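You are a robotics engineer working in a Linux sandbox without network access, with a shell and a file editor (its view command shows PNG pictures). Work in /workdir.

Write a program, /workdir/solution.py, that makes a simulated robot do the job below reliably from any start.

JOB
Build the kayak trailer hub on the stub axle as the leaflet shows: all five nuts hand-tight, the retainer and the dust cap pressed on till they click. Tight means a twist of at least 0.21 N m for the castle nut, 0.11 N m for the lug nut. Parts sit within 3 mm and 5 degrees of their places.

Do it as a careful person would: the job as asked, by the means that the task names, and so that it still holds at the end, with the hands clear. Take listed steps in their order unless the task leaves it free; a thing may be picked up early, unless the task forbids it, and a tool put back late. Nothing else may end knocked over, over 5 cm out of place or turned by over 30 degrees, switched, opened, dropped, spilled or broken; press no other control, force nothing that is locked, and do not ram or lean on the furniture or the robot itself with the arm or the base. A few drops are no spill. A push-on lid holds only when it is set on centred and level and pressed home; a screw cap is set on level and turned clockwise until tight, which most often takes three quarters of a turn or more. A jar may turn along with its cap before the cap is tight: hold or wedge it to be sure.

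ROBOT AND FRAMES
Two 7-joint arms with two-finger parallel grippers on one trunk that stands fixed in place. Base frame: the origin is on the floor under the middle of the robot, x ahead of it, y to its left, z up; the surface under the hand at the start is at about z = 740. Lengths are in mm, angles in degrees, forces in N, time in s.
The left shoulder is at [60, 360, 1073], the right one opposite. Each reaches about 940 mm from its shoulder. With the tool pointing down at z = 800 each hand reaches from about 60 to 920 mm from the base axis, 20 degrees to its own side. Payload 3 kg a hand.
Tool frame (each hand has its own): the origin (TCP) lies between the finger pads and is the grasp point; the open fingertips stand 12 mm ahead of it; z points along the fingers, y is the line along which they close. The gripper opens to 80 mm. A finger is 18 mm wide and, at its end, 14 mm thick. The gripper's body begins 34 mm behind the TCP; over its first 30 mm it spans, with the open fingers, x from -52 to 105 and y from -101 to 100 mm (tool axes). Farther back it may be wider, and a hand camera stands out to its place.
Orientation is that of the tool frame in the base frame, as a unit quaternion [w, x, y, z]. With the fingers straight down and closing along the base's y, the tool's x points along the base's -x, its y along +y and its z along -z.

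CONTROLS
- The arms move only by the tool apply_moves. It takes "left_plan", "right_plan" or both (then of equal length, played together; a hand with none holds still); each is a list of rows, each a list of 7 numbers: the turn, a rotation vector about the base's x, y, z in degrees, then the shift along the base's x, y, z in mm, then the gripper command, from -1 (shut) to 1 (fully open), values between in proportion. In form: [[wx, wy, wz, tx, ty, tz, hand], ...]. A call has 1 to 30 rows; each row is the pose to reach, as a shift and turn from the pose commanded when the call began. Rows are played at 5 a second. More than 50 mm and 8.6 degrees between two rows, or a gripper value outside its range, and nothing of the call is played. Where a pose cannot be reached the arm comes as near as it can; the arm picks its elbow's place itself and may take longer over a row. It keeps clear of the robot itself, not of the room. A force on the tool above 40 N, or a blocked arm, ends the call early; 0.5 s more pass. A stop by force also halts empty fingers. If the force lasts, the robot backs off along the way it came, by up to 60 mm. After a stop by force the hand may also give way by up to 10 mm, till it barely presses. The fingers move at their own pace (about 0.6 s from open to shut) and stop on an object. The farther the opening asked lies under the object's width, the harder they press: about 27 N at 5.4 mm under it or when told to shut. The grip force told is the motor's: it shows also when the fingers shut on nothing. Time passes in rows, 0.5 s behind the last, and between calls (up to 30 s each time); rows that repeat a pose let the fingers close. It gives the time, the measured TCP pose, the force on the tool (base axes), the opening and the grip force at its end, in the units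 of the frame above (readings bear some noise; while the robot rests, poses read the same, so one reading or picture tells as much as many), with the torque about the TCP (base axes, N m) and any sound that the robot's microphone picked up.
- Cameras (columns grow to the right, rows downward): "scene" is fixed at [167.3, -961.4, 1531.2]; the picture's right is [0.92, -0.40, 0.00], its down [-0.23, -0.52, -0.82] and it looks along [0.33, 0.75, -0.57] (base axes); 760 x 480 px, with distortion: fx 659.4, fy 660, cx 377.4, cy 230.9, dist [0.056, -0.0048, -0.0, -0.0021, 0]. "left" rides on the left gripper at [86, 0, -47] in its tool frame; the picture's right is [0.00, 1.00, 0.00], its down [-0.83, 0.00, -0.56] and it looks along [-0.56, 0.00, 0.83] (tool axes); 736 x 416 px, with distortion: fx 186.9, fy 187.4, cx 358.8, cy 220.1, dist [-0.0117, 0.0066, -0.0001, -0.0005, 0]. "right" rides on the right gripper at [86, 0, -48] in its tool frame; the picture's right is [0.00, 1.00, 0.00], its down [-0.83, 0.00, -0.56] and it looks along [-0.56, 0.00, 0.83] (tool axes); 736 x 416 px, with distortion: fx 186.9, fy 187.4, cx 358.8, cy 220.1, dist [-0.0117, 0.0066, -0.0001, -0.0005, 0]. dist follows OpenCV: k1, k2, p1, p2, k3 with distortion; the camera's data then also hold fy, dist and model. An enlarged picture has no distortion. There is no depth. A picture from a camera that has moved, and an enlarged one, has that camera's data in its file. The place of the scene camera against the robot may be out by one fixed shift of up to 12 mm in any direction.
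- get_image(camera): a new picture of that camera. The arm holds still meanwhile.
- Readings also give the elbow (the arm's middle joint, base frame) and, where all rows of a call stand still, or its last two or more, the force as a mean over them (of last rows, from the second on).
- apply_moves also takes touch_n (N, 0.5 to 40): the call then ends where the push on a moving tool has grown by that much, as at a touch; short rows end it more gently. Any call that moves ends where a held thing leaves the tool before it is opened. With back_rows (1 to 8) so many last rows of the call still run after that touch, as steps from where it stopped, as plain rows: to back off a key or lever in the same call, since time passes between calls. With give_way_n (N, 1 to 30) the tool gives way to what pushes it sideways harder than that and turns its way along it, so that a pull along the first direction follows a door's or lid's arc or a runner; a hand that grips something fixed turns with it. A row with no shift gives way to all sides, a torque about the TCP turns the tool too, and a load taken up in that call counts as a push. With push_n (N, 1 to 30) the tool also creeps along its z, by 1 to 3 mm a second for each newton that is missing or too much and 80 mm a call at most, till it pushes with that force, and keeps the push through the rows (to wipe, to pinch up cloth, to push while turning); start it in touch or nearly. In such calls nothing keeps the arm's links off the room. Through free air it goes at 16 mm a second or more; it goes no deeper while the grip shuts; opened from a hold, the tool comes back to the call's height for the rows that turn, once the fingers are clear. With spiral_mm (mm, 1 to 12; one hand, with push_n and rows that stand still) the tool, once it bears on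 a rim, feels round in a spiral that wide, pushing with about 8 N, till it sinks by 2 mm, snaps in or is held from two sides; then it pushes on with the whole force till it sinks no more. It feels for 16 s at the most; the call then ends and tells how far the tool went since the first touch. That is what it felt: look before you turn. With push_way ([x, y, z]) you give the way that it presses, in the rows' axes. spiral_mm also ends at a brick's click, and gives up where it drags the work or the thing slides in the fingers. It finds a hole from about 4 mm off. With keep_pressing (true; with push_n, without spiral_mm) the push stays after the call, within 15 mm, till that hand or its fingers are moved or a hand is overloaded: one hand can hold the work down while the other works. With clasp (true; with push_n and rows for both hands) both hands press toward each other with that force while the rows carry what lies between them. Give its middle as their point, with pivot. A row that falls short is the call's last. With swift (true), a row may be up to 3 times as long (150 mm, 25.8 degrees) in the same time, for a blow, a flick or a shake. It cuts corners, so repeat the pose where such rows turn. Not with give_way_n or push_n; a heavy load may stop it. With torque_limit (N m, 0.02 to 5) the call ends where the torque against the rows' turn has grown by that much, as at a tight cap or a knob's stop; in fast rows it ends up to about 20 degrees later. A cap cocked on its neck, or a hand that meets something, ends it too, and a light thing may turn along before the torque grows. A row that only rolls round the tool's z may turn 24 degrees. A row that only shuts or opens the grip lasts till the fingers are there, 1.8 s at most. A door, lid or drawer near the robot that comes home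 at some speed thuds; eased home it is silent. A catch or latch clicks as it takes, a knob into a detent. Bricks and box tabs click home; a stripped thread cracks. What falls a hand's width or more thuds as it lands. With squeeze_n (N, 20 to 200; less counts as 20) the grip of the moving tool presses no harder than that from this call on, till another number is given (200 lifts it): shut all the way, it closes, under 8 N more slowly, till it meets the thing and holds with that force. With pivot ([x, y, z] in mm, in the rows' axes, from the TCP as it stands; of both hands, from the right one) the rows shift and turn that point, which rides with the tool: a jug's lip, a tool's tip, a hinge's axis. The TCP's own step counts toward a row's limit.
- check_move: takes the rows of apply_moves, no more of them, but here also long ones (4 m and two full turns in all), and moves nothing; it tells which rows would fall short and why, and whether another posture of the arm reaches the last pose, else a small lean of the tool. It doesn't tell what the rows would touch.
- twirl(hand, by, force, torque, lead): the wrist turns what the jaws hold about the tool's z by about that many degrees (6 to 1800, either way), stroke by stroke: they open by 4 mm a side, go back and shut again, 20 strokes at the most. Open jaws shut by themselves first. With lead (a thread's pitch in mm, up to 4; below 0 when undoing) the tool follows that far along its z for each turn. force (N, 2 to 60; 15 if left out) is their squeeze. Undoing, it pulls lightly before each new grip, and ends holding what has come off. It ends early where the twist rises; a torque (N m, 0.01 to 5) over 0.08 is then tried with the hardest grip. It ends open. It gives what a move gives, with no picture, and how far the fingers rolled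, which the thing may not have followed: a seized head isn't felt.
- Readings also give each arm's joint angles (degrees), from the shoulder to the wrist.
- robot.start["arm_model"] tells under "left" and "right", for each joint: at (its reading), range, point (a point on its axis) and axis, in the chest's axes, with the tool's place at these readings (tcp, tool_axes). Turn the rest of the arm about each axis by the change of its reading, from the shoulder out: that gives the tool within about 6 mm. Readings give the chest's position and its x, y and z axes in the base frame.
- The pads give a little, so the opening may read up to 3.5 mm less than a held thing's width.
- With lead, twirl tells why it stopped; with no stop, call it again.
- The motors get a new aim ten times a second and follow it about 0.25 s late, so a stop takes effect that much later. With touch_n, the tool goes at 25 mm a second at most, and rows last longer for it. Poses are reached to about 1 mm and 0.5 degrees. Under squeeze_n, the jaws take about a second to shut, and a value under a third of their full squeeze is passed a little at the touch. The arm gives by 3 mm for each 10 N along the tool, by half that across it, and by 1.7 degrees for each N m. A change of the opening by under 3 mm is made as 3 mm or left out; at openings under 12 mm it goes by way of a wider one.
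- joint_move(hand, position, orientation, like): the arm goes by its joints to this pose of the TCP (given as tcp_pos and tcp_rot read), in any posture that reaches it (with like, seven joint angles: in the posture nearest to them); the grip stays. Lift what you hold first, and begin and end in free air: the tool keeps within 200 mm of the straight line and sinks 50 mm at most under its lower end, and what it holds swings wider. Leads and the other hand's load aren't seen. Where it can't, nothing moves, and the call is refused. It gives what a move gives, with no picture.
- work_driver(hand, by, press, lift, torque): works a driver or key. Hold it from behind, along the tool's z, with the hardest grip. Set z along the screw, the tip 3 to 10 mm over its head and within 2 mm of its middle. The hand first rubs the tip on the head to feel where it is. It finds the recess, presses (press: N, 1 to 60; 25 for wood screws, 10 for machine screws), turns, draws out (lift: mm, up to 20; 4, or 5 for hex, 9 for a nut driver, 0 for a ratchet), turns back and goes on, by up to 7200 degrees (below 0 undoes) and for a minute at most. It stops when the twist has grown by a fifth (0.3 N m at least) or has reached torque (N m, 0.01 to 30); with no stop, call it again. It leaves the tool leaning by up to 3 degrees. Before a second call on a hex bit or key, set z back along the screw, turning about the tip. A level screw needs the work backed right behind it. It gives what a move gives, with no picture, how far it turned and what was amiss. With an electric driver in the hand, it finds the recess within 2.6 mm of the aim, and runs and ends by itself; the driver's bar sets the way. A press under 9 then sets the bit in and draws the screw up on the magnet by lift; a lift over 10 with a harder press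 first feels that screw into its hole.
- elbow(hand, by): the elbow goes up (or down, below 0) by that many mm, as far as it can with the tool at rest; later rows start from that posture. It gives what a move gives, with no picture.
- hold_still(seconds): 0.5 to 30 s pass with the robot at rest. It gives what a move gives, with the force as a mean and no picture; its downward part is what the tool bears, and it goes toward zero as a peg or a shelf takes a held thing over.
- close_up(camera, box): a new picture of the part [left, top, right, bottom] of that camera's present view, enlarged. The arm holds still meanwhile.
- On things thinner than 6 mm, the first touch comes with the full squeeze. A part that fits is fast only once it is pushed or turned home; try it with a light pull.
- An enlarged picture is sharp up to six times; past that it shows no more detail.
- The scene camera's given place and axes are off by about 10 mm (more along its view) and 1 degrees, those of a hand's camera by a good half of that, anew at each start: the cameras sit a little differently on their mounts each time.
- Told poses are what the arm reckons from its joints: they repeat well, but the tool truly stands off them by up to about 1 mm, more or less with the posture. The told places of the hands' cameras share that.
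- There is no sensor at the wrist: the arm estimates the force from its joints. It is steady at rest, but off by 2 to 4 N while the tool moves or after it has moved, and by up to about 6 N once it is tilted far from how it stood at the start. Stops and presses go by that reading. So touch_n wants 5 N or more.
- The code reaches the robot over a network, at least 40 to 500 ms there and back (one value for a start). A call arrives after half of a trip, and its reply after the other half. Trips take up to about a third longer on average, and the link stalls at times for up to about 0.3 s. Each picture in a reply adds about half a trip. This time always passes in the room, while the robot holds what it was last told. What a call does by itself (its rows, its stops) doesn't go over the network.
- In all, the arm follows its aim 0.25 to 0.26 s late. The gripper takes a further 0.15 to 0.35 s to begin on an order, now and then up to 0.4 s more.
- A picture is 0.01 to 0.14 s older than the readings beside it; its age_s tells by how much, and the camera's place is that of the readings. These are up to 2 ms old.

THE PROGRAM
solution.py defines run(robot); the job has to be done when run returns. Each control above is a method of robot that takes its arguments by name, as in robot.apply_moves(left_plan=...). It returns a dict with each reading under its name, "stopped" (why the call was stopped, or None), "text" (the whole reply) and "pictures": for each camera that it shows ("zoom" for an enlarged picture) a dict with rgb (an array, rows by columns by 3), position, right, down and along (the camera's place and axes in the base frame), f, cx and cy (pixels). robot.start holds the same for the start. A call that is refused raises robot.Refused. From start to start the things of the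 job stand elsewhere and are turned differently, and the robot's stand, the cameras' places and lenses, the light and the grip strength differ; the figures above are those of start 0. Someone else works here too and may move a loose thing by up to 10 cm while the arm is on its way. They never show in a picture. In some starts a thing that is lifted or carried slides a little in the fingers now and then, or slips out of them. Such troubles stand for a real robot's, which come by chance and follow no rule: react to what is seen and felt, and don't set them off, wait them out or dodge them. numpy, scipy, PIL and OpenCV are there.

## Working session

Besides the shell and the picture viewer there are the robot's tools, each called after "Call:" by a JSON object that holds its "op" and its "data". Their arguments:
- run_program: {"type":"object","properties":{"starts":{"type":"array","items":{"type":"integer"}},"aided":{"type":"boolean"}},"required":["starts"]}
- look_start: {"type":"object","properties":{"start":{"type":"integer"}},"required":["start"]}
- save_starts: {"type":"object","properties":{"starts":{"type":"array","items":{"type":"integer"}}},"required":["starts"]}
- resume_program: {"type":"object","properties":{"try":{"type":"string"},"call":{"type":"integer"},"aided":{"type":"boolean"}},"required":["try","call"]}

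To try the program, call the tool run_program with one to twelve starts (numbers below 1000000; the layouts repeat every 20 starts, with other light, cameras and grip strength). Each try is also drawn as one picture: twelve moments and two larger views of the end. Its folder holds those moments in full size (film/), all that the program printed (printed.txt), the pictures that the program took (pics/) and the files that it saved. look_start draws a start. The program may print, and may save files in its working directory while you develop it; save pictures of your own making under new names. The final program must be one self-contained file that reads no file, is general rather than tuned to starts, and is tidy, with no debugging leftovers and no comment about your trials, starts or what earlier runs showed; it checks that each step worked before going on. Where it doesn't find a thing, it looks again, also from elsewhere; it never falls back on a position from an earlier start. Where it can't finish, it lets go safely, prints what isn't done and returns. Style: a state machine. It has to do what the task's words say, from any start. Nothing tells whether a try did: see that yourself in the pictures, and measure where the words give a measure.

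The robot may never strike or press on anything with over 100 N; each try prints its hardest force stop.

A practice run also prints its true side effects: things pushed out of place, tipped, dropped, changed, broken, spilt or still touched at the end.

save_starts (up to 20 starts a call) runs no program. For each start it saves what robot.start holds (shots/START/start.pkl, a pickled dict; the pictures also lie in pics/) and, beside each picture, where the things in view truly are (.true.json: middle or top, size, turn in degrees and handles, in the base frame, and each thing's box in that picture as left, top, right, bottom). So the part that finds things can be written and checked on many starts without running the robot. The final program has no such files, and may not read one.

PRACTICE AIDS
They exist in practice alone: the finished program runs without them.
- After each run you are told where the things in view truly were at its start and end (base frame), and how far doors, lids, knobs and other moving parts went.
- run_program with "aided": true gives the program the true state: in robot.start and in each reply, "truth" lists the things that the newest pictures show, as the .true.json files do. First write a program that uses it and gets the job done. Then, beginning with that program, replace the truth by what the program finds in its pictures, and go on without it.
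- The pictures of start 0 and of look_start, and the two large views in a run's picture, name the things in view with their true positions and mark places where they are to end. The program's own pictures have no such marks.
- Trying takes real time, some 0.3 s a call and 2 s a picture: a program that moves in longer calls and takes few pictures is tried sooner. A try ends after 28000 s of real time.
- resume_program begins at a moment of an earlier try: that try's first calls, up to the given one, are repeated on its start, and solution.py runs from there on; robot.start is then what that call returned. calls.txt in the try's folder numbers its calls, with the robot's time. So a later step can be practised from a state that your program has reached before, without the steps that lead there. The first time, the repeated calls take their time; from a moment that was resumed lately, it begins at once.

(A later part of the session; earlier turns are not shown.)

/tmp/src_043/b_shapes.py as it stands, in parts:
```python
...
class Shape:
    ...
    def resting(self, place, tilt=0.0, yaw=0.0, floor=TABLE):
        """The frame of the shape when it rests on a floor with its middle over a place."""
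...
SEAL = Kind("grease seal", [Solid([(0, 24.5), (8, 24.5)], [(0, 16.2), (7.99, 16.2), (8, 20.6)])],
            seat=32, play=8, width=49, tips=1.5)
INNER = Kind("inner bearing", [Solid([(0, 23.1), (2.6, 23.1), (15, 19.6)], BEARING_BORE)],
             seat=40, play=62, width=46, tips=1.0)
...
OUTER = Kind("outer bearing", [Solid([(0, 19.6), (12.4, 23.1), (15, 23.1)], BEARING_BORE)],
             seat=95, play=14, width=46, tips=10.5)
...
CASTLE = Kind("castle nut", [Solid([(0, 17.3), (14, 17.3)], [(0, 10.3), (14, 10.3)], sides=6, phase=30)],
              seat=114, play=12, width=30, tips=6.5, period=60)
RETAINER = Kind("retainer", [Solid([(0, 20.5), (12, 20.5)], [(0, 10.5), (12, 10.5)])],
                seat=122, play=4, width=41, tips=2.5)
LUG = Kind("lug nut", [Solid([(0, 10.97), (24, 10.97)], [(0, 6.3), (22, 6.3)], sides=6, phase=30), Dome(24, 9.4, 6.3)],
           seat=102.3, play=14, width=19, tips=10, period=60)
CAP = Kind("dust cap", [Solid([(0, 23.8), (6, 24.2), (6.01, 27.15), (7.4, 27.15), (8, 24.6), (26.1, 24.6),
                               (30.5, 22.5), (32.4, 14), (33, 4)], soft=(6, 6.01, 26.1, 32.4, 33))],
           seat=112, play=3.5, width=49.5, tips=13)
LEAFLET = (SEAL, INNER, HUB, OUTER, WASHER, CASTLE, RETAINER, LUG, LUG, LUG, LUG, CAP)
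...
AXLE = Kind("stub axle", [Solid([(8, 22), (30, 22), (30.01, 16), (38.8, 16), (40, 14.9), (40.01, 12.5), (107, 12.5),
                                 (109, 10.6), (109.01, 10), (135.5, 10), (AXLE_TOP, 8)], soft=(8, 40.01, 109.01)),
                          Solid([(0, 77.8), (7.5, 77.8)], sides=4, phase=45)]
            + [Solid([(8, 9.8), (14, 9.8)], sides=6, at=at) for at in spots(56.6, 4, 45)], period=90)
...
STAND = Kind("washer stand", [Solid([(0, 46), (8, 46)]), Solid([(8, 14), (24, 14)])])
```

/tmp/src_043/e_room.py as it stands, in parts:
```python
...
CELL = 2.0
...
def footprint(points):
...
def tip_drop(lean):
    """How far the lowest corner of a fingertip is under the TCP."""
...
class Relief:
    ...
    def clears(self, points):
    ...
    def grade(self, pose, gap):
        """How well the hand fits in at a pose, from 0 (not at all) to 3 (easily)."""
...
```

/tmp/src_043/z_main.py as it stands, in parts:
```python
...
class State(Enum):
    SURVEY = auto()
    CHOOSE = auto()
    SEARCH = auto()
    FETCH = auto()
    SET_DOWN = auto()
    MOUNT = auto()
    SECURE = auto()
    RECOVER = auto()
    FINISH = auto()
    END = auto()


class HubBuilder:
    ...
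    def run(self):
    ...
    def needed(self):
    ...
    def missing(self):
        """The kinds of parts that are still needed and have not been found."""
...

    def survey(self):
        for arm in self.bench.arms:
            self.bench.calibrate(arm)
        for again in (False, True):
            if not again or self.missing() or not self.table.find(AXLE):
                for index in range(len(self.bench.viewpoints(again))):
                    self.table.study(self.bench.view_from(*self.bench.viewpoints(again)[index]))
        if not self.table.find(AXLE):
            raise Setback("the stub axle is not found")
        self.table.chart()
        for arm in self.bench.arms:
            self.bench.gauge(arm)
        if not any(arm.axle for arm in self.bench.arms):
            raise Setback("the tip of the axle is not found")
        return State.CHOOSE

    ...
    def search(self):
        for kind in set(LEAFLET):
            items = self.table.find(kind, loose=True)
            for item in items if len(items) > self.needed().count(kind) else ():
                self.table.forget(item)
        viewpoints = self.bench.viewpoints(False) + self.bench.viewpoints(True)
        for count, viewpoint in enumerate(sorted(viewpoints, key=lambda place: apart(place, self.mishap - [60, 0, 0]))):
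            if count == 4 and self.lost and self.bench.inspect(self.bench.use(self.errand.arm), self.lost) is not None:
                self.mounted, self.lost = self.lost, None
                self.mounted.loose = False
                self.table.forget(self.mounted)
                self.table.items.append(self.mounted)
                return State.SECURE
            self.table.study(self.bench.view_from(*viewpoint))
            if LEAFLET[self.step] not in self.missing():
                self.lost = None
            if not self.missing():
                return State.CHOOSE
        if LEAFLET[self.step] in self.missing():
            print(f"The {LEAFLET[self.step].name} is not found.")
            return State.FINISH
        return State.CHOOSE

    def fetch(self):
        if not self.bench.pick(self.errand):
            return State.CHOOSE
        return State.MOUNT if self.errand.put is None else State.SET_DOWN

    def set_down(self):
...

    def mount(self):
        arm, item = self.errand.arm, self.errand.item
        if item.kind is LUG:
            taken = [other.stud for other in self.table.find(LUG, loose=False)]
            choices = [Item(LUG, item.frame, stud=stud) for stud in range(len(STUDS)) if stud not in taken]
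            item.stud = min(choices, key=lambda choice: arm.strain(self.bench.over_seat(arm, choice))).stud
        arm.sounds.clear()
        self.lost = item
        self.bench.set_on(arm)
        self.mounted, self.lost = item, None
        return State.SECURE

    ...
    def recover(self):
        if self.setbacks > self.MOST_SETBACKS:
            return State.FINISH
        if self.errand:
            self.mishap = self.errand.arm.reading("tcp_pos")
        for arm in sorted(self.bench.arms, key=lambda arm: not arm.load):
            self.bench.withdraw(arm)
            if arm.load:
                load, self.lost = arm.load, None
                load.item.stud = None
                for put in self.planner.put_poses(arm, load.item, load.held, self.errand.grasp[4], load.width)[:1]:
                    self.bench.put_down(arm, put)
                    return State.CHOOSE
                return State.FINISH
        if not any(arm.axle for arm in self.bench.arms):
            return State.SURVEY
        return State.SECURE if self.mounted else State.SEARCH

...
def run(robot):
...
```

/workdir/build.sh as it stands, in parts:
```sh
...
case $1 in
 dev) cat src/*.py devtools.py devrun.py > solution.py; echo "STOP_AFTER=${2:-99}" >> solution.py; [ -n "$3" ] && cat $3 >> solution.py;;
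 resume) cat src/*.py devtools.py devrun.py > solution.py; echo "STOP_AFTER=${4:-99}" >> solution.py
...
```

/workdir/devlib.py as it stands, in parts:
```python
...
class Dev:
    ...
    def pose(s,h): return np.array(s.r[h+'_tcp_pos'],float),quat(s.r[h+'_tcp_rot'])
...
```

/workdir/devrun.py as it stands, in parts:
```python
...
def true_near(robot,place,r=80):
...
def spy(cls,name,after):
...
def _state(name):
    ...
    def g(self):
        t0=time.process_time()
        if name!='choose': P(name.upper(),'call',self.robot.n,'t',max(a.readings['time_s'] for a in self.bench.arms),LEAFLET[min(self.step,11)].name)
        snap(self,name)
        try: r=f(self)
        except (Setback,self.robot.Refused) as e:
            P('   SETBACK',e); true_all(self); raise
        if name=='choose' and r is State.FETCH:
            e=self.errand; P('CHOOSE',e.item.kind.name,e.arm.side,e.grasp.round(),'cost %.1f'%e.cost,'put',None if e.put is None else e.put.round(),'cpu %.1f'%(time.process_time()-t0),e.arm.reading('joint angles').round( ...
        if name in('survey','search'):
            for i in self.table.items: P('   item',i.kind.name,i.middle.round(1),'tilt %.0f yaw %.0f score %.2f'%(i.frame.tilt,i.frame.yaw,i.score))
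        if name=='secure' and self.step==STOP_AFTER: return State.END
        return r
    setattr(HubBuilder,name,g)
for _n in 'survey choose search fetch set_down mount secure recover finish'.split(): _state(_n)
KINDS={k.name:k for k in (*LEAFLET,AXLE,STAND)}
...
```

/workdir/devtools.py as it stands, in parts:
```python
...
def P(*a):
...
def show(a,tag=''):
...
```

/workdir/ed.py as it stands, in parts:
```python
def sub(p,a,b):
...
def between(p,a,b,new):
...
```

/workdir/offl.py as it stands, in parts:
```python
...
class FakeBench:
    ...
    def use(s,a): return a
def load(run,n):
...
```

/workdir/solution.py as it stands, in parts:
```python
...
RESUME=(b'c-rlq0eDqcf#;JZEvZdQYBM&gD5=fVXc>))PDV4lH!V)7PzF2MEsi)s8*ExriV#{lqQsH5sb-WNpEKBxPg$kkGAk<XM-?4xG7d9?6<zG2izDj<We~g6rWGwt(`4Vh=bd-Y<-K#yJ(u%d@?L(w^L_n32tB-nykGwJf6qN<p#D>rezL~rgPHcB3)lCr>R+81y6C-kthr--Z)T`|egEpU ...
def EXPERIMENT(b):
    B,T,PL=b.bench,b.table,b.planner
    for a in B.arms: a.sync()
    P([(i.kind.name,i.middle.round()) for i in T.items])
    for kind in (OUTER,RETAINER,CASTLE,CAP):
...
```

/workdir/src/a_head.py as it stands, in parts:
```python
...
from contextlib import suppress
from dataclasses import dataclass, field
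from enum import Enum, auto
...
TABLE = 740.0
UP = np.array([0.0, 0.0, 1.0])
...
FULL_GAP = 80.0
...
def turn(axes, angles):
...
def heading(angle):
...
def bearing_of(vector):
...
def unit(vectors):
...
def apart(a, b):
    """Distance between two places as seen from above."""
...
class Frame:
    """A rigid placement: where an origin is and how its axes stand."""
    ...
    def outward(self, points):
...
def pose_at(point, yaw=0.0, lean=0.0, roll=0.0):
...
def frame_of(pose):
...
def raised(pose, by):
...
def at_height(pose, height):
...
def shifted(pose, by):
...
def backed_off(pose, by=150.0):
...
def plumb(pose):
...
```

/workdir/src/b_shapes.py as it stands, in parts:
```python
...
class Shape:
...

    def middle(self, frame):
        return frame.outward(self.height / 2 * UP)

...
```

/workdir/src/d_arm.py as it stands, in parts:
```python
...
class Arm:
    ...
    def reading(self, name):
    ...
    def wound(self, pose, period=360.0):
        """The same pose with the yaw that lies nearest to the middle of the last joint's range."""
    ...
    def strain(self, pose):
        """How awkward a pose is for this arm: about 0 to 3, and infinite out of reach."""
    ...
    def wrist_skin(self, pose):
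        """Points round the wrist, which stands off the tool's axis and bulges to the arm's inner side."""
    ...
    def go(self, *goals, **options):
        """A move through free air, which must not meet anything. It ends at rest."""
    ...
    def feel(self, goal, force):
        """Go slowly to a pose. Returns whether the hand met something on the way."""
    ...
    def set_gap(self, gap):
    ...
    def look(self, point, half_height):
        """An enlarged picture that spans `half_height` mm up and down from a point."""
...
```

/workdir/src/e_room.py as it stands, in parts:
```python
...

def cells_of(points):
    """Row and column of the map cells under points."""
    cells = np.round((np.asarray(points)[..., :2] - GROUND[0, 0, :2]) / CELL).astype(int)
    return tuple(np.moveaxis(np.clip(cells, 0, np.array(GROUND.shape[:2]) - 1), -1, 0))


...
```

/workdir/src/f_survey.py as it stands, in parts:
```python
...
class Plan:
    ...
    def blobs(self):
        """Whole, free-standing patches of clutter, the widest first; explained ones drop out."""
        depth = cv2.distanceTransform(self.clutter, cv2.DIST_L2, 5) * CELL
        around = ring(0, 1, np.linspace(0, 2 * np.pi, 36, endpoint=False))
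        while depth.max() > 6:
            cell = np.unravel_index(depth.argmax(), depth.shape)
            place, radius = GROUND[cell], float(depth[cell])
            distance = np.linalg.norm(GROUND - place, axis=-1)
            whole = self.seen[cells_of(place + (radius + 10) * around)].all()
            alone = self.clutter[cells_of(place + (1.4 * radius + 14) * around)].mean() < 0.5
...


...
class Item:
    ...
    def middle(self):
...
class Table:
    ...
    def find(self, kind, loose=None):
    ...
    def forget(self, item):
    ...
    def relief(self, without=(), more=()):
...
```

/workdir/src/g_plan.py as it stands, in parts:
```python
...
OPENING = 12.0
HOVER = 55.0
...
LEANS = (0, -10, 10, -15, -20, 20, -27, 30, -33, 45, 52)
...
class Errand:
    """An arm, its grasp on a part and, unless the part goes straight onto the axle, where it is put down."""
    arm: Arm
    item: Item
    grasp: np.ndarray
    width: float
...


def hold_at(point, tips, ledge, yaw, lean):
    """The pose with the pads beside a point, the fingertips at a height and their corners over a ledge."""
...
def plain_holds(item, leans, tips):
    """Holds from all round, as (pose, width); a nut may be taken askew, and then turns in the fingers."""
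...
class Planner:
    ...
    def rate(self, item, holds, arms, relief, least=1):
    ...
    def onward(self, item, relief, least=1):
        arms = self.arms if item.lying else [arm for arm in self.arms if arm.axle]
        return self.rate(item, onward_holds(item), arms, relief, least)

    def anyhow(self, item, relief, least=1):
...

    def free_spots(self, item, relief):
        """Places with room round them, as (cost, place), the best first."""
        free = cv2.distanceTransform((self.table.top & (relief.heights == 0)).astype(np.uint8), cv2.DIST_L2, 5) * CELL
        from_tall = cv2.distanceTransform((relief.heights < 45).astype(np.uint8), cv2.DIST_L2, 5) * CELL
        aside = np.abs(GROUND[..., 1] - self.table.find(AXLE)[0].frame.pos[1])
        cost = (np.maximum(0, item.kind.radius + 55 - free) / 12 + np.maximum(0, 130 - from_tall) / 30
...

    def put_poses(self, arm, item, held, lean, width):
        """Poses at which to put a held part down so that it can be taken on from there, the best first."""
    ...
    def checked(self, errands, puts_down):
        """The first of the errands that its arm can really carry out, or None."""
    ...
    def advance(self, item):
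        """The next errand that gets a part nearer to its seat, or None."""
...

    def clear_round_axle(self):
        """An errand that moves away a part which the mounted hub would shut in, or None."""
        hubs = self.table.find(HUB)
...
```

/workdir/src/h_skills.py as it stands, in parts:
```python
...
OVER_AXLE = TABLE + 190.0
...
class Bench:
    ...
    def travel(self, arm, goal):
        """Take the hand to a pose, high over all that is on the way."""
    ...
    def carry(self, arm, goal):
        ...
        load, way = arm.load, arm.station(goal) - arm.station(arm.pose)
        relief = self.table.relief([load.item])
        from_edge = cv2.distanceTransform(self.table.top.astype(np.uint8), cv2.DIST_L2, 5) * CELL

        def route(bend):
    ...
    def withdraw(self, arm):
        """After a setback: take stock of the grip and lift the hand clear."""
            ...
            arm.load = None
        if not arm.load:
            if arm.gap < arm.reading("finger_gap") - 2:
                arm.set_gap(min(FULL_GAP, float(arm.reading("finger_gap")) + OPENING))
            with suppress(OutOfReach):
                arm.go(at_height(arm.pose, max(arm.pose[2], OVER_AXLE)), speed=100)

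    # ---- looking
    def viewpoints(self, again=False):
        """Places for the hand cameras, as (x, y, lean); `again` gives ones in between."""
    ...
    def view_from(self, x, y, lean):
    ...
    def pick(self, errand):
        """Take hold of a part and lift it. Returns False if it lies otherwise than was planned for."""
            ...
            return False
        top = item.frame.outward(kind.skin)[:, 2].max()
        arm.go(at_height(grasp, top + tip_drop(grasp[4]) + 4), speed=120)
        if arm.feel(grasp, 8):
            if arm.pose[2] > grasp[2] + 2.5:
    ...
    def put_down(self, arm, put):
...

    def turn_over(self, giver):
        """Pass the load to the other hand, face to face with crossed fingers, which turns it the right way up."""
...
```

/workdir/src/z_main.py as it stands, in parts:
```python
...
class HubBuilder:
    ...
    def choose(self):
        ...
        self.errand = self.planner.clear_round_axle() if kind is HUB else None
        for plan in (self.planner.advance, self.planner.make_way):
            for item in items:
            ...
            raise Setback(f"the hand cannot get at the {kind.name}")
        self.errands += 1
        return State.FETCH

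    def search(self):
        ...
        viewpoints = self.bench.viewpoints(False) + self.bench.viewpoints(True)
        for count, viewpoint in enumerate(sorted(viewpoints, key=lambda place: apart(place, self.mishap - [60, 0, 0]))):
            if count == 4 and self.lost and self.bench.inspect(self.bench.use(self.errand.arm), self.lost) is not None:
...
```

```bash
cd /workdir && cat ed.py && cat offl.py && cat > /tmp/e1.py <<'E'
from ed import *
sub(M,"""    SET_DOWN = auto()
""","""    SET_DOWN = auto()
    TURN_OVER = auto()
    STOW = auto()
""")
sub(M,"""        return State.MOUNT if self.errand.put is None else State.SET_DOWN
""","""        if self.errand.put is not None:
            return State.SET_DOWN
        return State.TURN_OVER if self.errand.item.inverted else State.MOUNT
""")
sub(M,"""    def mount(self):
""","""    def turn_over(self):
        self.bench.turn_over(self.errand.arm)
        return State.STOW

    def stow(self):
        arm = self.bench.use(next(arm for arm in self.bench.arms if arm.load))
        load, self.lost = arm.load, None
        load.item.stud = None
        puts = self.planner.put_poses(arm, load.item, load.held, self.errand.grasp[4], load.width)
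        if not puts:
            return State.FINISH
        self.bench.put_down(arm, puts[0])
        return State.CHOOSE

    def mount(self):
""")
between(M,"        for arm in sorted(self.bench.arms, key=lambda arm: not arm.load):","        if not any(arm.axle for arm in self.bench.arms):\n            return State.SURVEY","""        for arm in sorted(self.bench.arms, key=lambda arm: bool(arm.load)):
            self.bench.withdraw(arm)
        if any(arm.load for arm in self.bench.arms):
            return State.STOW
""")
sub(M,"""        if LEAFLET[self.step] in self.missing():
            print(""","""        self.tell_bearings_apart()
        if LEAFLET[self.step] in self.missing():
            print(""")
sub(M,"""    def survey(self):
""","""    def tell_bearings_apart(self):
        \"\"\"A bearing that has fallen on its back looks like the other one.\"\"\"
        for kind, twin in ((INNER, OUTER), (OUTER, INNER)):
            twins = [item for item in self.table.items if item.kind is twin and item.loose]
            if kind in self.missing() and len(twins) > self.needed().count(twin):
                twins[-1].kind, twins[-1].frame = kind, twins[-1].frame @ Frame(kind.height * UP, turn("x", 180))

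    def survey(self):
""")
sub(H,"""        if not arm.load:
            if arm.gap < arm.reading("finger_gap") - 2:
                arm.set_gap(min(FULL_GAP, float(arm.reading("finger_gap")) + OPENING))
            with suppress(OutOfReach):
                arm.go(at_height(arm.pose, max(arm.pose[2], OVER_AXLE)), speed=100)
""","""        if not arm.load and arm.gap < arm.reading("finger_gap") - 2:
            arm.set_gap(min(FULL_GAP, float(arm.reading("finger_gap")) + OPENING))
        with suppress(OutOfReach):
            if abs(arm.pose[5]) > 10:
                arm.go(backed_off(arm.pose), plumb(backed_off(arm.pose)))
            elif not arm.load:
                arm.go(at_height(arm.pose, max(arm.pose[2], OVER_AXLE)), speed=100)
""")
sub(G,"arms = self.arms if item.lying else [arm for arm in self.arms if arm.axle]","arms = [arm for arm in self.arms if arm.axle or item.lying or item.inverted]")
sub('devrun.py',"fetch set_down mount","fetch set_down turn_over stow mount")
E
python3 /tmp/e1.py; sed -n '/def recover/,/def finish/p' src/z_main.py
```

```text
def sub(p,a,b):
    p='/workdir/'+p; s=open(p).read(); assert s.count(a)==1,(p,a,s.count(a)); open(p,'w').write(s.replace(a,b))
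def between(p,a,b,new):
    p='/workdir/'+p; s=open(p).read(); i=s.index(a); j=s.index(b,i) if b else len(s); open(p,'w').write(s[:i]+new+s[j:])
A,S,V,D,R,F,G,H,M=['src/%s.py'%n for n in 'a_head b_shapes c_vision d_arm e_room f_survey g_plan h_skills z_main'.split()]
from tlib import *
KINDS={k.name:k for k in (*LEAFLET,AXLE,STAND)}
class FakeArm(Arm):
    def __init__(s,side):
        s.side=side; s.sign=1 if side=='left' else -1; s.shoulder=np.array([60.,s.sign*360.,1073.]); s.load=None; s.axle=None; s.gap=80; s.unreached=[]
    def can_follow(s,*g): return True
class FakeBench:
    def __init__(s): s.arms=[FakeArm('left'),FakeArm('right')]; s.table=Table()
    def use(s,a): return a
def load(run,n):
    S=pickle.load(open(rd(run)+'/snaps.pkl','rb')); st=S[n]; top,scen=S['top']; b=FakeBench(); T=b.table; F=lambda f:f and Frame(*f)
    T.top=np.unpackbits(top)[:T.top.size].reshape(T.top.shape)>0; T.scenery=scen.astype(np.float32)
    T.items=[Item(KINDS[k],F(f),s,l,d) for k,f,s,l,d in st['items']]
    for a,(m,x,g,s,l) in zip(b.arms,st['arms']): a.mount,a.axle=F(m),F(x)
    return b,Planner(b)
np.set_printoptions(suppress=True,linewidth=200,precision=1)
    def recover(self):
        if self.setbacks > self.MOST_SETBACKS:
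            return State.FINISH
        if self.errand:
            self.mishap = self.errand.arm.reading("tcp_pos")
        for arm in sorted(self.bench.arms, key=lambda arm: bool(arm.load)):
            self.bench.withdraw(arm)
        if any(arm.load for arm in self.bench.arms):
            return State.STOW
        if not any(arm.axle for arm in self.bench.arms):
            return State.SURVEY
        return State.SECURE if self.mounted else State.SEARCH

    def finish(self):
```

```bash
cd /workdir && cat tlib.py | head -30; cat > /tmp/t1.py <<'E'
import sys; sys.path.insert(0,'/workdir')
from offl import *
b,PL=load('043_start55',1065); T=b.table
for i in T.items: print(i.kind.name,i.middle.round(),round(i.frame.tilt),i.loose, round(bearing_of(i.frame.axis)))
item=min(T.find(LUG,loose=True),key=lambda i:apart(i.middle,(487,-105)))
rel=PL.relief([item])
for tips in (2,9,11,12,13):
    E=PL.rate(item,plain_holds(item,LEANS,tips),b.arms,rel)
    print(tips,len(E),[(e.arm.side,e.grasp.round(),round(e.width,1),round(e.cost,1)) for e in E[:3]])
E
python3 /tmp/t1.py
```

```text
import pickle, numpy as np, cv2, glob, json
src=''.join(open(f).read() for f in sorted(glob.glob('/workdir/src/[a-y]_*.py')))
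exec(compile(src,'core','exec'))
from mont import mont
def overlay(v,shape,frame,screens=(),im=None,text=''):
    im=(255*(v.rgb/255.)**.7).astype(np.uint8).copy() if im is None else im
    P,D=shape.edges(frame,v.camera.pos,1.5,screens)
    for u in v.project(frame.outward(P)): cv2.circle(im,(int(round(u[0])),int(round(u[1]))),1,(0,255,0),-1) if v.pixel_size(frame.pos)<.4 else cv2.circle(im,(int(round(u[0])),int(round(u[1]))),0,(0,255,0),-1)
    if text: cv2.putText(im,text,(150,14),0,.5,(255,255,0))
    return im
def views(d,tag):
    out=[]
    for e in pickle.load(open(d+'/log.pkl','rb')):
        if tag is None or e['tag'] in tag.split(','):
            if 'png' in e: e['rgb']=cv2.imdecode(e['png'],1)
            v=View(e,Frame(e['campos'],e['camrot'])); v.tool=Frame(e['toolpos'],e['toolrot']); v.entry=e; out.append(v)
    return out
def rd(n): return glob.glob(f'/workdir/runs/{n}*')[0]
stub axle [549.   0. 809.] 0 False 51
washer stand [ 537. -125.  752.] 0 False 0
grease seal [550.  -0. 780.] 8 False -157
inner bearing [550.  -0. 792.] 2 False -142
lug nut [515.  38. 858.] 0 False 81
castle nut [549.  -0. 860.] 0 False 114
hub [550.  -0. 817.] 0 False 141
dust cap [ 712. -242.  756.] 0 True 109
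retainer [549.  -0. 868.] 1 False 17
lug nut [587.  34. 857.] 0 False 0
outer bearing [550.  -0. 842.] 1 False 180
washer [549.  -0. 852.] 0 False 64
lug nut [ 487. -105.  750.] 90 True 57
lug nut [584. -37. 858.] 0 False 88
2 0 []
9 0 []
11 2 [('right', array([ 483., -105.,  759.,  177.,   45.,    0.]), 33.5, np.float64(9.3)), ('left', array([ 483., -105.,  759., -183.,   45.,    0.]), 33.5, np.float64(9.5))]
12 2 [('right', array([ 483., -105.,  760.,  177.,   45.,    0.]), 33.5, np.float64(9.3)), ('left', array([ 483., -105.,  760., -183.,   45.,    0.]), 33.5, np.float64(9.5))]
13 14 [('right', array([ 486., -106.,  765.,   57.,  -10.,    0.]), 21.9, np.float64(4.0)), ('right', array([ 486., -107.,  765.,   57.,  -15.,    0.]), 21.9, np.float64(4.5)), ('right', array([ 487., -106.,  765.,  102.,  -10.,    0.]), 32.7, np.float64(5.6))]
```

```bash
cd /workdir && cat > /tmp/t2.py <<'E'
import sys; sys.path.insert(0,'/workdir')
from offl import *
b,PL=load('043_start55',1065); T=b.table
item=min(T.find(LUG,loose=True),key=lambda i:apart(i.middle,(487,-105)))
rel=PL.relief([item]); ax=T.find(AXLE)[0].frame.pos
low=T.relief([i for i in T.items if i.kind not in (AXLE,STAND)])
rng=np.random.default_rng(0)
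for r in (60,70,80,90,100,115,130):
    n=a=h=d=on=0
    for k in range(24):
        p=ax+r*heading(k*15+rng.uniform(0,15)); item.frame=LUG.resting(p,90,rng.uniform(0,360))
        floor=low.heights[footprint(item.frame.outward(LUG.skin))]
        if floor.max()>0:
            if (floor==floor.max()).mean()>.6 and floor.max()<9: item.frame=LUG.resting(p,90,bearing_of(item.frame.axis),TABLE+floor.max()); on+=1
            else: continue
        n+=1
        A=bool(PL.anyhow(item,rel)); Hh=A or bool(PL.rate(item,plain_holds(item,LEANS,13),b.arms,rel))
        top=item.middle+9.5*UP
        D=False
        for yaw in range(0,360,15):
            for lean in (0,-20,20,30,-33,45,52):
                pose=pose_at(top,yaw,lean); pose=raised(shifted(pose,-frame_of(pose).axis*12),9*abs(np.sin(np.radians(lean))))
                if rel.grade(pose,0) and any(np.isfinite(m.strain(m.wound(pose))) and rel.clears(m.wrist_skin(m.wound(pose))) for m in b.arms): D=True;break
            if D:break
        a+=A;h+=Hh;d+=D
    print(r,'n',n,'on',on,'grasp',a,'high',h,'drag',d)
E
python3 /tmp/t2.py
```

```text
60 n 0 on 0 grasp 0 high 0 drag 0
70 n 0 on 0 grasp 0 high 0 drag 0
80 n 11 on 0 grasp 0 high 0 drag 8
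90 n 16 on 1 grasp 14 high 15 drag 16
100 n 23 on 2 grasp 20 high 22 drag 23
115 n 21 on 1 grasp 20 high 21 drag 21
130 n 22 on 2 grasp 20 high 21 drag 22
```

```bash
cd /workdir && cat > /tmp/e2.py <<'E'
from ed import *
sub(G,'''    """An arm, its grasp on a part and, unless the part goes straight onto the axle, where it is put down."""
''','''    """An arm, its grasp on a part and, unless the part goes straight onto the axle, where it is put down.
    With no `width` between the fingers, the part is dragged there."""
''')
sub(G,'''    def free_spots(self, item, relief):
        """Places with room round them, as (cost, place), the best first."""
        free = cv2.distanceTransform((self.table.top & (relief.heights == 0)).astype(np.uint8), cv2.DIST_L2, 5) * CELL
        from_tall = cv2.distanceTransform((relief.heights < 45).astype(np.uint8), cv2.DIST_L2, 5) * CELL
''','''    def free_spots(self, item, relief):
        """Places with room round them, as (cost, place), the best first."""
        free, from_tall = depth_in(self.table.top & (relief.heights == 0)), depth_in(relief.heights < 45)
''')
sub(G,'''    def clear_round_axle(self):
''','''    def drag(self, item):
        """An errand that draws a part out of a tight corner under the shut fingertips, or None."""
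        relief = self.relief([item])
        free, shares = depth_in(self.table.top & (relief.heights == 0)), np.linspace(0.2, 1, 5)[:, None]
        way = max((50 * heading(angle) for angle in range(0, 360, 15)),
                  key=lambda way: np.sqrt(free[cells_of(item.middle + shares * way)]).sum())
        top = item.kind.highest(item.frame)
        poses = [hold_at(item.middle - 3 * unit(way), top, top, yaw, lean)
                 for yaw in range(0, 360, 15) for lean in LEANS]
        holds = [(pose, 0.0) for pose in poses if all(relief.grade(shifted(pose, by), 0) for by in shares * way)]
        errand = self.checked(self.rate(item, holds, self.arms, relief), False)
        return errand and replace(errand, put=shifted(errand.grasp, way))

    def clear_round_axle(self):
''')
sub(A,"import dataclass, field","import dataclass, field, replace")
sub(R,'''def cells_of(points):''','''def depth_in(region):
    """How far each cell of a region is from its border."""
    return cv2.distanceTransform(region.astype(np.uint8), cv2.DIST_L2, 5) * CELL


def cells_of(points):''')
sub(F,"depth = cv2.distanceTransform(self.clutter, cv2.DIST_L2, 5) * CELL","depth = depth_in(self.clutter)")
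sub(H,'''        relief = self.table.relief([load.item])
        from_edge = cv2.distanceTransform(self.table.top.astype(np.uint8), cv2.DIST_L2, 5) * CELL
''','''        relief, from_edge = self.table.relief([load.item]), depth_in(self.table.top)
''')
sub(S,'''    def middle(self, frame):''','''    def highest(self, frame):
        return frame.outward(self.skin)[:, 2].max()

    def middle(self, frame):''')
sub(H,'''        top = item.frame.outward(kind.skin)[:, 2].max()
        arm.go(at_height(grasp, top + tip_drop(grasp[4]) + 4), speed=120)
''','''        arm.go(at_height(grasp, kind.highest(item.frame) + tip_drop(grasp[4]) + 4), speed=120)
''')
sub(H,'''    def turn_over(self, giver):''','''    def drag(self, errand):
        """Draw a part over the table under the shut fingertips."""
        arm = self.use(errand.arm)
        arm.set_gap(0.0)
        self.travel(arm, raised(errand.grasp, HOVER))
        arm.go(raised(errand.grasp, 6), speed=120)
        arm.feel(raised(errand.grasp, -4), 6)
        touch = arm.pose
        arm.go(raised(touch, -1.5), at_height(errand.put, touch[2] - 1.5), speed=40)
        arm.go(raised(arm.pose, HOVER), speed=100)

    def turn_over(self, giver):''')
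sub(M,"""    STOW = auto()
""","""    STOW = auto()
    DRAG = auto()
""")
sub(M,"(self.planner.advance, self.planner.make_way)","(self.planner.advance, self.planner.make_way, self.planner.drag)")
sub(M,"""        self.errands += 1
        return State.FETCH
""","""        self.errands += 1
        return State.FETCH if self.errand.width else State.DRAG
""")
sub(M,"""    def mount(self):
""","""    def drag(self):
        self.bench.drag(self.errand)
        self.table.forget(self.errand.item)
        self.mishap = self.errand.put
        return State.SEARCH

    def mount(self):
""")
sub(M,"self.mishap - [60, 0, 0]","self.mishap[:2] - [60, 0]")
sub('devrun.py',"turn_over stow mount","turn_over stow drag mount")
sub('devrun.py',"r is State.FETCH:","r in (State.FETCH,State.DRAG):")
E
python3 /tmp/e2.py; awk 'length>120' src/*.py; cat > /tmp/t3.py <<'E'
import sys; sys.path.insert(0,'/workdir')
from offl import *
import time
from dataclasses import replace
b,PL=load('043_start55',1065); T=b.table
item=min(T.find(LUG,loose=True),key=lambda i:apart(i.middle,(487,-105)))
t=time.time(); e=PL.drag(item); print(e.arm.side,e.grasp,e.put,e.cost,time.time()-t)
E
python3 /tmp/t3.py; grep -n "SEARCH\|RECOVER\|SETBACK\|FINISH" runs/043_start55/trace.txt | tail -32 | head -14; python3 - <<'E'
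import pickle
S=pickle.load(open('/workdir/runs/043_start55/snaps.pkl','rb')); print([(k,S[k]['state']) for k in S if k!='top' and 1000<k<1200])
E
```

```text
        for count, viewpoint in enumerate(sorted(viewpoints, key=lambda place: apart(place, self.mishap[:2] - [60, 0]))):
right [ 488.3 -106.8  773.4   45.   -20.     0. ] [ 438.3 -106.8  773.4   45.   -20.     0. ] -0.8255869862341068 0.2551581859588623
390:RECOVER call 823 t 1370.8 lug nut
391:SEARCH call 829 t 1380.2 lug nut
422:   SETBACK the left arm did not get there: stopped in row 10 (left hand): the held thing left the tool; the commanded pose is now the measured one
424:RECOVER call 873 t 1444.7 lug nut
425:SEARCH call 879 t 1454.0 lug nut
522:   SETBACK the hand cannot get at the lug nut
524:RECOVER call 1135 t 2006.3 lug nut
525:SEARCH call 1141 t 2015.5 lug nut
540:   SETBACK the hand cannot get at the lug nut
542:RECOVER call 1181 t 2084.6 lug nut
543:SEARCH call 1187 t 2093.9 lug nut
558:   SETBACK the hand cannot get at the lug nut
560:RECOVER call 1224 t 2156.8 lug nut
561:SEARCH call 1230 t 2166.3 lug nut
[(1011, 'choose'), (1013, 'fetch'), (1026, 'set_down'), (1036, 'choose'), (1037, 'fetch'), (1049, 'mount'), (1065, 'secure'), (1134, 'choose'), (1135, 'recover'), (1141, 'search'), (1180, 'choose'), (1181, 'recover'), (1187, 'search')]
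```

```bash
cd /workdir && cat > /tmp/e3.py <<'E'
from ed import *
sub(M,"""        for count, viewpoint in enumerate(sorted(viewpoints, key=lambda place: apart(place, self.mishap[:2] - [60, 0]))):
""","""        viewpoints.sort(key=lambda place: apart(place, self.mishap[:2] - [60, 0]))
        for count, viewpoint in enumerate(viewpoints):
""")
E
python3 /tmp/e3.py; cat > x2.py <<'E'
spy(Bench,'drag',lambda b,r,e:(b.arms[0].robot.get_image(camera='scene'),true_near(b.arms[0].robot,e.put,70)))
spy(Arm,'go',lambda a,r,*g:sys._getframe(2).f_code.co_name=='drag' and show(a,'go'))
E
./build.sh resume 043_start55 1134 99 x2.py
```

```text
(no output)
```

Call:
{"op": "resume_program", "data": {"try": "043_start55", "call": 1134, "aided": true}}

```text
start 55: the program ran to its end; ended at 2537 s after 289 calls; force stops 0; side effects: none; picture: runs/045_start55/film.png
truly, at the start (base frame, mm): grease seal middle [458.0, 172.0, 744.0], turned -85.0 degrees; taper bearing middle [441.0, 91.0, 748.0], turned 57.0 degrees; taper bearing middle [386.0, -29.0, 747.0], turned -101.0 degrees; alloy wheel hub middle [655.0, 60.0, 786.0], turned -107.0 degrees; spindle washer middle [537.0, -123.0, 760.0], turned -77.0 degrees; castle nut middle [471.0, -317.0, 749.0], turned 168.0 degrees; blue nut retainer middle [390.0, -397.0, 746.0], turned -102.0 degrees; lug nut middle [490.0, 376.0, 749.0], turned -160.0 degrees; lug nut middle [618.0, 332.0, 749.0], turned -94.0 degrees; lug nut middle [373.0, -216.0, 749.0], turned 169.0 degrees; lug nut middle [664.0, -147.0, 749.0], turned -136.0 degrees; dust cap middle [714.0, -242.0, 756.0], turned 9.0 degrees; leaflet middle [892.0, -31.0, 873.0], turned -97.0 degrees
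truly, at the end (base frame, mm): taper bearing middle [550.0, 0.0, 843.0], turned -150.0 degrees; alloy wheel hub middle [550.0, 0.0, 817.0], turned -94.0 degrees; spindle washer middle [550.0, 0.0, 852.0], turned -135.0 degrees; castle nut middle [550.0, 0.0, 863.0], turned 128.0 degrees; blue nut retainer middle [550.0, 0.0, 868.0], turned -103.0 degrees; lug nut middle [517.0, 38.0, 857.0], turned 101.0 degrees; lug nut middle [583.0, -38.0, 857.0], turned 101.0 degrees; lug nut middle [588.0, 34.0, 857.0], turned 71.0 degrees; lug nut middle [512.0, -33.0, 857.0], turned 12.0 degrees; dust cap middle [550.0, 0.0, 870.0], turned -10.0 degrees
Setback: the lug nut is not in the fingers as it should be
Setback: the left arm did not get there: stopped in row 1 (right hand): the held thing left the tool; the commanded pose is now the measured one
The hub is built.
step 12 calls 1423 real 714 cpu 10
```

```bash
cd /workdir && cut -c1-200 runs/045_start55/trace.txt | grep -v "step t\|trim" | head -90
```

```text
CHOOSE lug nut right [ 488. -107.  773.   45.  -20.    0.] cost -0.8 put [ 438. -107.  773.   45.  -20.    0.] cpu 0.3 [-15.  -4.   1. 122.   0.  62. -14.]
DRAG call 1144 t 2020.8 lug nut
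   go t 2032.1 p [487.7, -106.3, 778.8] yaw 44.8 F [-1.3, 0.8, 1.2] T [-0.27, 0.1, 0.03] gap 0.0  
   play t 2033.8 p [487.4, -106.4, 772.7] yaw 44.8 F [-1.0, 0.6, 2.4] T [-0.14, 0.11, 0.04] gap 0.0  stopped in row 4 (right hand): the force on the tool changed by as much as was asked; the commanded
   go t 2037.7 p [439.5, -106.7, 773.0] yaw 45.1 F [0.3, 0.0, 5.6] T [-0.01, 0.07, -0.04] gap 0.0  
   go t 2040.7 p [438.7, -106.8, 826.4] yaw 45.1 F [-1.0, 0.9, 0.8] T [-0.2, 0.31, -0.27] gap 0.0  
      TRUE lug nut [440.0, -105.0, 750.0] yaw 57.0 tilt 90 [740.0, 759.0]
SEARCH call 1155 t 2040.7 lug nut
   item stub axle [549.3   0.2 808.5] tilt 0 yaw -0 score 0.46
   item washer stand [ 537.1 -124.8  752. ] tilt 0 yaw 0 score 1.00
   item grease seal [549.7  -0.4 780.1] tilt 8 yaw -2 score 0.93
   item inner bearing [549.7  -0.3 791.6] tilt 2 yaw -1 score 0.91
   item lug nut [515.   37.9 857.8] tilt 0 yaw -17 score 0.77
   item castle nut [549.   -0.2 860.4] tilt 0 yaw 7 score 0.75
   item hub [550.   -0.  816.9] tilt 0 yaw -3 score 0.46
   item dust cap [ 711.8 -242.5  756.5] tilt 0 yaw 0 score 0.82
   item retainer [548.9  -0.3 867.7] tilt 1 yaw -2 score 0.72
   item lug nut [588.2  34.  858. ] tilt 0 yaw 11 score 0.65
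   item outer bearing [549.8  -0.2 842.1] tilt 1 yaw -2 score 0.65
   item washer [549.1  -0.4 851.8] tilt 0 yaw -2 score 0.80
   item lug nut [583.8 -37.2 858. ] tilt 0 yaw -18 score 0.71
   item lug nut [ 438.5 -105.5  749.5] tilt 90 yaw -91 score 0.68
CHOOSE lug nut right [ 439. -106.  754.   57.    0.    0.] cost 0.3 put [ 530. -270.  755.   11.    0.    0.] cpu 0.3 [-37.  -5.  23. 122.   2.  62. -15.]
FETCH call 1166 t 2059.4 lug nut
   fit 2 pick lug nut [ 430.89 -118.11  749.8 ] tilt 90.0 yaw -103.9 score 0.71
   SETBACK the lug nut is not in the fingers as it should be
      TRUE [([550.0, 0.0, 863.0], 0), ([550.0, 0.0, 868.0], 0), ([516.0, 38.0, 857.0], 0), ([584.0, -38.0, 857.0], 0), ([588.0, 34.0, 857.0], 0), ([459.0, -109.0, 750.0], 90)]
RECOVER call 1178 t 2079.3 lug nut
   play t 2081.7 p [570.3, 480.3, 1080.5] yaw 0.1 F [1.1, -0.5, -0.9] T [0.04, 0.05, -0.02] gap 32.2  stopped in row 1 (right hand): the held thing left the tool; the commanded pose is now the measure
   SETBACK the left arm did not get there: stopped in row 1 (right hand): the held thing left the tool; the commanded pose is now the measured one
      TRUE [([550.0, 0.0, 863.0], 0), ([550.0, 0.0, 868.0], 0), ([516.0, 38.0, 857.0], 0), ([584.0, -38.0, 857.0], 0), ([588.0, 34.0, 857.0], 0), ([459.0, -109.0, 750.0], 90)]
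RECOVER call 1181 t 2081.7 lug nut
SEARCH call 1187 t 2091.2 lug nut
   item stub axle [549.3   0.2 808.5] tilt 0 yaw -0 score 0.46
   item washer stand [ 537.1 -124.8  752. ] tilt 0 yaw 0 score 1.00
   item grease seal [549.7  -0.4 780.1] tilt 8 yaw -2 score 0.93
   item inner bearing [549.7  -0.3 791.6] tilt 2 yaw -1 score 0.91
   item lug nut [515.   37.9 857.8] tilt 0 yaw -17 score 0.77
   item castle nut [549.   -0.2 860.4] tilt 0 yaw 7 score 0.75
   item hub [550.   -0.  816.9] tilt 0 yaw -3 score 0.46
   item dust cap [ 711.8 -242.5  756.5] tilt 0 yaw 0 score 0.82
   item retainer [548.9  -0.3 867.7] tilt 1 yaw -2 score 0.72
   item lug nut [588.2  34.  858. ] tilt 0 yaw 11 score 0.65
   item outer bearing [549.8  -0.2 842.1] tilt 1 yaw -2 score 0.65
   item washer [549.1  -0.4 851.8] tilt 0 yaw -2 score 0.80
   item lug nut [583.8 -37.2 858. ] tilt 0 yaw -18 score 0.71
   item lug nut [ 456.8 -109.7  749.5] tilt 90 yaw 5 score 0.66
CHOOSE lug nut right [ 457. -110.  754.   39.    0.    0.] cost 1.6 put [ 530. -270.  755.   11.    0.    0.] cpu 0.4 [-41.  -5.  28. 123.   3.  62. -15.]
FETCH call 1202 t 2116.0 lug nut
   fit 5 pick lug nut [ 445.43 -119.    749.82] tilt 90.0 yaw -135.4 score 0.70
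   fit 6 in_hand lug nut [ 445.15 -119.31  771.72] tilt 90.4 yaw -171.6 score 0.73
   held [15.41  0.12  4.49] [-57.3  -0.2] gap 21.0
SET_DOWN call 1214 t 2136.1 lug nut
   fit 7 in_hand lug nut [ 514.64 -272.96  775.28] tilt 90.3 yaw -150.7 score 0.70
   held [15.34  0.08  4.61] [-57.3  -0.1] gap 21.0
   let go t 2146.9 p [530.6, -269.7, 754.6] yaw 11.1 F [-0.4, 0.3, 0.2] T [0.08, 0.08, 0.02] gap 32.0  
CHOOSE lug nut right [ 539. -268.  757.   11.   50.    0.] cost 0.8 put [ 614. -271.  768.    9.  -33.    0.] cpu 0.4 [-20.  24.  26. 139. -29.  22.  21.]
FETCH call 1225 t 2149.9 lug nut
   fit 8 pick lug nut [ 515.89 -272.76  750.19] tilt 90.0 yaw -157.7 score 0.64
   fit 9 in_hand lug nut [ 516.22 -272.2   772.15] tilt 90.4 yaw -167.6 score 0.59
   held [10.79  0.02 22.99] [-37.2  -0.3] gap 21.2
SET_DOWN call 1237 t 2169.4 lug nut
   fit 10 in_hand lug nut [ 616.97 -270.68  767.56] tilt 9.3 yaw 9.5 score 0.65
   held [11.15  0.01 22.97] [-38.5   0.3] gap 21.2
   let go t 2182.1 p [613.4, -270.4, 766.8] yaw 9.4 F [-0.8, 1.5, 2.8] T [-0.19, 0.32, -0.09] gap 32.2  
CHOOSE lug nut right [ 619. -270.  762.  -21.    0.    0.] cost 0.1 put None cpu 0.0 [ 36.  37. -34. 138. -37. -30.  42.]
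FETCH call 1247 t 2184.9 lug nut
   fit 11 pick lug nut [ 615.38 -268.56  740.63] tilt 0.0 yaw 14.9 score 0.52
   fit 12 in_hand lug nut [ 615.25 -268.07  762.57] tilt 1.0 yaw 15.2 score 0.62
   held [ 0.83  0.03 21.42] [0.8 0.3] gap 18.8
MOUNT call 1259 t 2203.9 lug nut
   fit 13 sight_hub Shape [548.62   1.15 770.03] tilt 0.0 yaw -2.0 score 0.80
   fit 14 in_hand lug nut [511.03 -33.99 898.41] tilt 0.4 yaw 71.8 score 0.79
   held [ 1.08  0.03 21.4 ] [0.4 0.2] gap 18.8
   play t 2223.6 p [512.0, -32.0, 885.8] yaw 41.8 F [-1.5, 0.7, -0.4] T [-0.12, -0.04, 0.06] gap 18.8  stopped in row 3 (right hand): the force on the tool changed by as much as was asked; the command
   play t 2227.6 p [512.9, -31.5, 885.2] yaw 41.8 F [-0.4, 1.9, 0.2] T [-0.15, 0.07, 0.09] gap 18.8  stopped in row 4 (right hand): the force on the tool changed by as much as was asked; the commanded
   play t 2231.6 p [512.5, -32.2, 885.0] yaw 41.8 F [-0.4, 0.9, -0.8] T [-0.02, 0.12, 0.18] gap 18.8  stopped in row 4 (right hand): the force on the tool changed by as much as was asked; the commande
   play t 2235.6 p [512.7, -32.4, 885.3] yaw 41.8 F [-0.3, 0.5, -1.0] T [-0.08, 0.24, -0.02] gap 18.8  stopped in row 4 (right hand): the force on the tool changed by as much as was asked; the command
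   play t 2240.0 p [511.2, -33.2, 872.7] yaw 41.9 F [0.2, 0.7, 0.9] T [-0.13, 0.22, 0.03] gap 18.8  stopped in row 6 (right hand): the force on the tool changed by as much as was asked; the commanded 
   let go t 2241.4 p [512.2, -31.8, 872.7] yaw 41.9 F [-1.0, 0.6, 0.2] T [-0.07, 0.1, 0.03] gap 28.8  
SECURE call 1287 t 2244.3 lug nut
   fit 15 inspect lug nut [511.09 -33.52 850.03] tilt 0.6 yaw 11.5 score 0.63
   inspect lug nut high 8.2 off [-0. -0.]
      TRUE lug nut [512.0, -33.0, 866.0] yaw 12.0 tilt 0 [851.0, 881.0]
   fit 16 inspect lug nut [510.13 -33.99 843.06] tilt 0.0 yaw 11.5 score 0.64
   inspect lug nut high 1.22 off [-0.78 -0.68]
      TRUE lug nut [512.0, -33.0, 857.0] yaw 12.0 tilt 0 [842.0, 872.0]
CHOOSE dust cap right [ 712. -242.  765.   15.    0.    0.] cost 0.0 put None cpu 0.1 [-44.  -5.  30. 123.   3.  62. -15.]
FETCH call 1373 t 2461.1 dust cap
   fit 17 pick dust cap [ 713.25 -242.05  739.4 ] tilt 0.1 yaw 0.0 score 0.88
```

```bash
cd /workdir && cat > /tmp/e4.py <<'E'
from ed import *
sub(H,"""            elif not arm.load:
                arm.go(at_height(arm.pose, max(arm.pose[2], OVER_AXLE)), speed=100)
""","""            elif not arm.load and arm.pose[2] < OVER_AXLE:
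                arm.go(at_height(arm.pose, OVER_AXLE), speed=100)
""")
E
python3 /tmp/e4.py; python3 - <<'E'
import pickle
S=pickle.load(open('/workdir/runs/043_start43/snaps.pkl','rb')); print([(k,S[k]['state']) for k in S if k!='top'])
E
cp -r src /tmp/src_045
```

```text
[(121, 'choose'), (126, 'fetch'), (138, 'mount'), (154, 'secure'), (157, 'choose'), (162, 'fetch'), (174, 'mount'), (176, 'recover'), (182, 'search'), (355, 'finish')]
```

```bash
cd /workdir && cat devtools.py shw.py
```

```text
import pickle, time, sys, traceback, os
LOG=[]; OUT=[]
def P(*a):
    s=' '.join(str(x) for x in a); OUT.append(s); open('trace.txt','a').write(s+'\n')
def caller(n=2): return sys._getframe(n).f_code.co_name
_look=Arm.look
def look(self,point,half,tag=''):
    v=_look(self,point,half)
    ok,buf=cv2.imencode('.png',v.rgb)
    v.entry=dict(tag=tag or caller(),side=self.side,png=buf,f=v.f,cx=v.centre[0],cy=v.centre[1],campos=v.camera.pos,camrot=v.camera.rot,toolpos=v.tool.pos,toolrot=v.tool.rot,gap=float(self.reading('finger_gap')),t=self.readings['time_s'],fits=[],n=len(LOG))
    LOG.append(v.entry); return v
Arm.look=look
def save(): pickle.dump(LOG,open('log.pkl','wb'))
def fmt(m): return f"{m.frame.pos.round(2)} tilt {m.frame.tilt:.1f} yaw {m.frame.yaw:.1f} score {m.score:.2f}"
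_fit=fit
def fit(view,shape,*a,**k):
    m=_fit(view,shape,*a,**k); name=getattr(shape,'name',type(shape).__name__)
    view.entry['fits'].append((name,m.frame.pos,m.frame.rot,m.score))
    who=caller(3) if caller()=='resting_fit' else caller()
    if who not in ('identify','calibrate'): P('   fit',view.entry['n'],who,name,fmt(m))
    return m
def show(a,tag=''):
    r=a.readings; h=a.side
    P('  ',tag,'t',r['time_s'],'p',r[h+'_tcp_pos'],'yaw %.1f'%pose_of(a.tool(),a.pose[3])[3],'F',r[h+'_wrist_force'],'T',r[h+'_wrist_torque'],'gap',r[h+'_finger_gap'],r.get('heard',''),(r['stopped'] or '')[:150])
import sys,glob,pickle,cv2,numpy as np
from tlib import *
d=sorted(glob.glob('/workdir/runs/*'))[-1] if sys.argv[1]=='last' else glob.glob(f'/workdir/runs/{sys.argv[1]}*')[0]
sel=sys.argv[2].split(','); ims=[]
K={k.name:k for k in (*LEAFLET,AXLE)}; K['Shape']=AXLE_TIP
for v in views(d,None):
    e=v.entry
    if e['tag'] in sel or str(e['n']) in sel:
        im=(255*(v.rgb/255.)**.7).astype(np.uint8).copy(); txt=''
        if e['fits'] and len(sys.argv)<=5:
            n,p,r,s=max(e['fits'],key=lambda f:f[3]); txt='%s %.2f'%(n,s)
            if n in K: overlay(v,K[n],Frame(p,r),im=im)
        c=0 if e['tag']=='study' and v.f<400 else 130
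        im=np.ascontiguousarray(im[::-1,::-1][:,c:im.shape[1]-c]); cv2.putText(im,'%d %s %s'%(e['n'],e['tag'],txt),(3,16),0,.55,(255,255,0),1); ims.append(im)
print(len(ims)); mont(ims,'/tmp/m.png',int(sys.argv[3]) if len(sys.argv)>3 else 3,None,float(sys.argv[4]) if len(sys.argv)>4 else 1)
```

```bash
cd /workdir && cat > x3.py <<'E'
def flip(b,kind):
    B,T,PL=b.bench,b.table,b.planner
    item=T.find(kind,loose=True)[0]
    for _ in range(3):
        e=PL.advance(item); P('errand',kind.name,e.arm.side,e.grasp.round(),e.put)
        if not B.pick(e): continue
        if e.put is None: break
        B.put_down(e.arm,e.put)
    tips=kind.tips; kind.tips={SEAL:8-1-24,CASTLE:8-24,RETAINER:10-24,CAP:14-24}[kind]
    try: B.turn_over(e.arm)
    finally: kind.tips=tips
    a=[a for a in B.arms if a.load][0]
    put=PL.put_poses(a,item,a.load.held,0,a.load.width)[0]
    B.put_down(a,put); P('put',item.middle,item.frame.tilt); b.robot.get_image(camera='scene'); true_near(b.robot,item.middle,40)
    return item
def shoot(b,item,tag):
    B=b.bench
    for vp in sorted(B.viewpoints(False)+B.viewpoints(True),key=lambda v:apart(v,item.middle-[60,0,0]))[:4]:
        v=B.view_from(*vp).look(item.middle,42,tag); v.entry['item']=(item.kind.name,item.frame.pos,item.frame.rot)
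def EXPERIMENT(b):
    if RESUME: b.run()
    else: b.survey()
    for kind in (SEAL,CASTLE,RETAINER,CAP):
        if not b.table.find(kind,loose=True): continue
        try:
            shoot(b,b.table.find(kind,loose=True)[0],'up')
            shoot(b,flip(b,kind),'down')
        except Setback as s:
            P('SETBACK',s)
            for a in sorted(b.bench.arms,key=lambda a:bool(a.load)): b.bench.withdraw(a)
            if any(a.load for a in b.bench.arms): break
E
./build.sh resume 043_start43 176 2 x3.py
```

```text
(no output)
```

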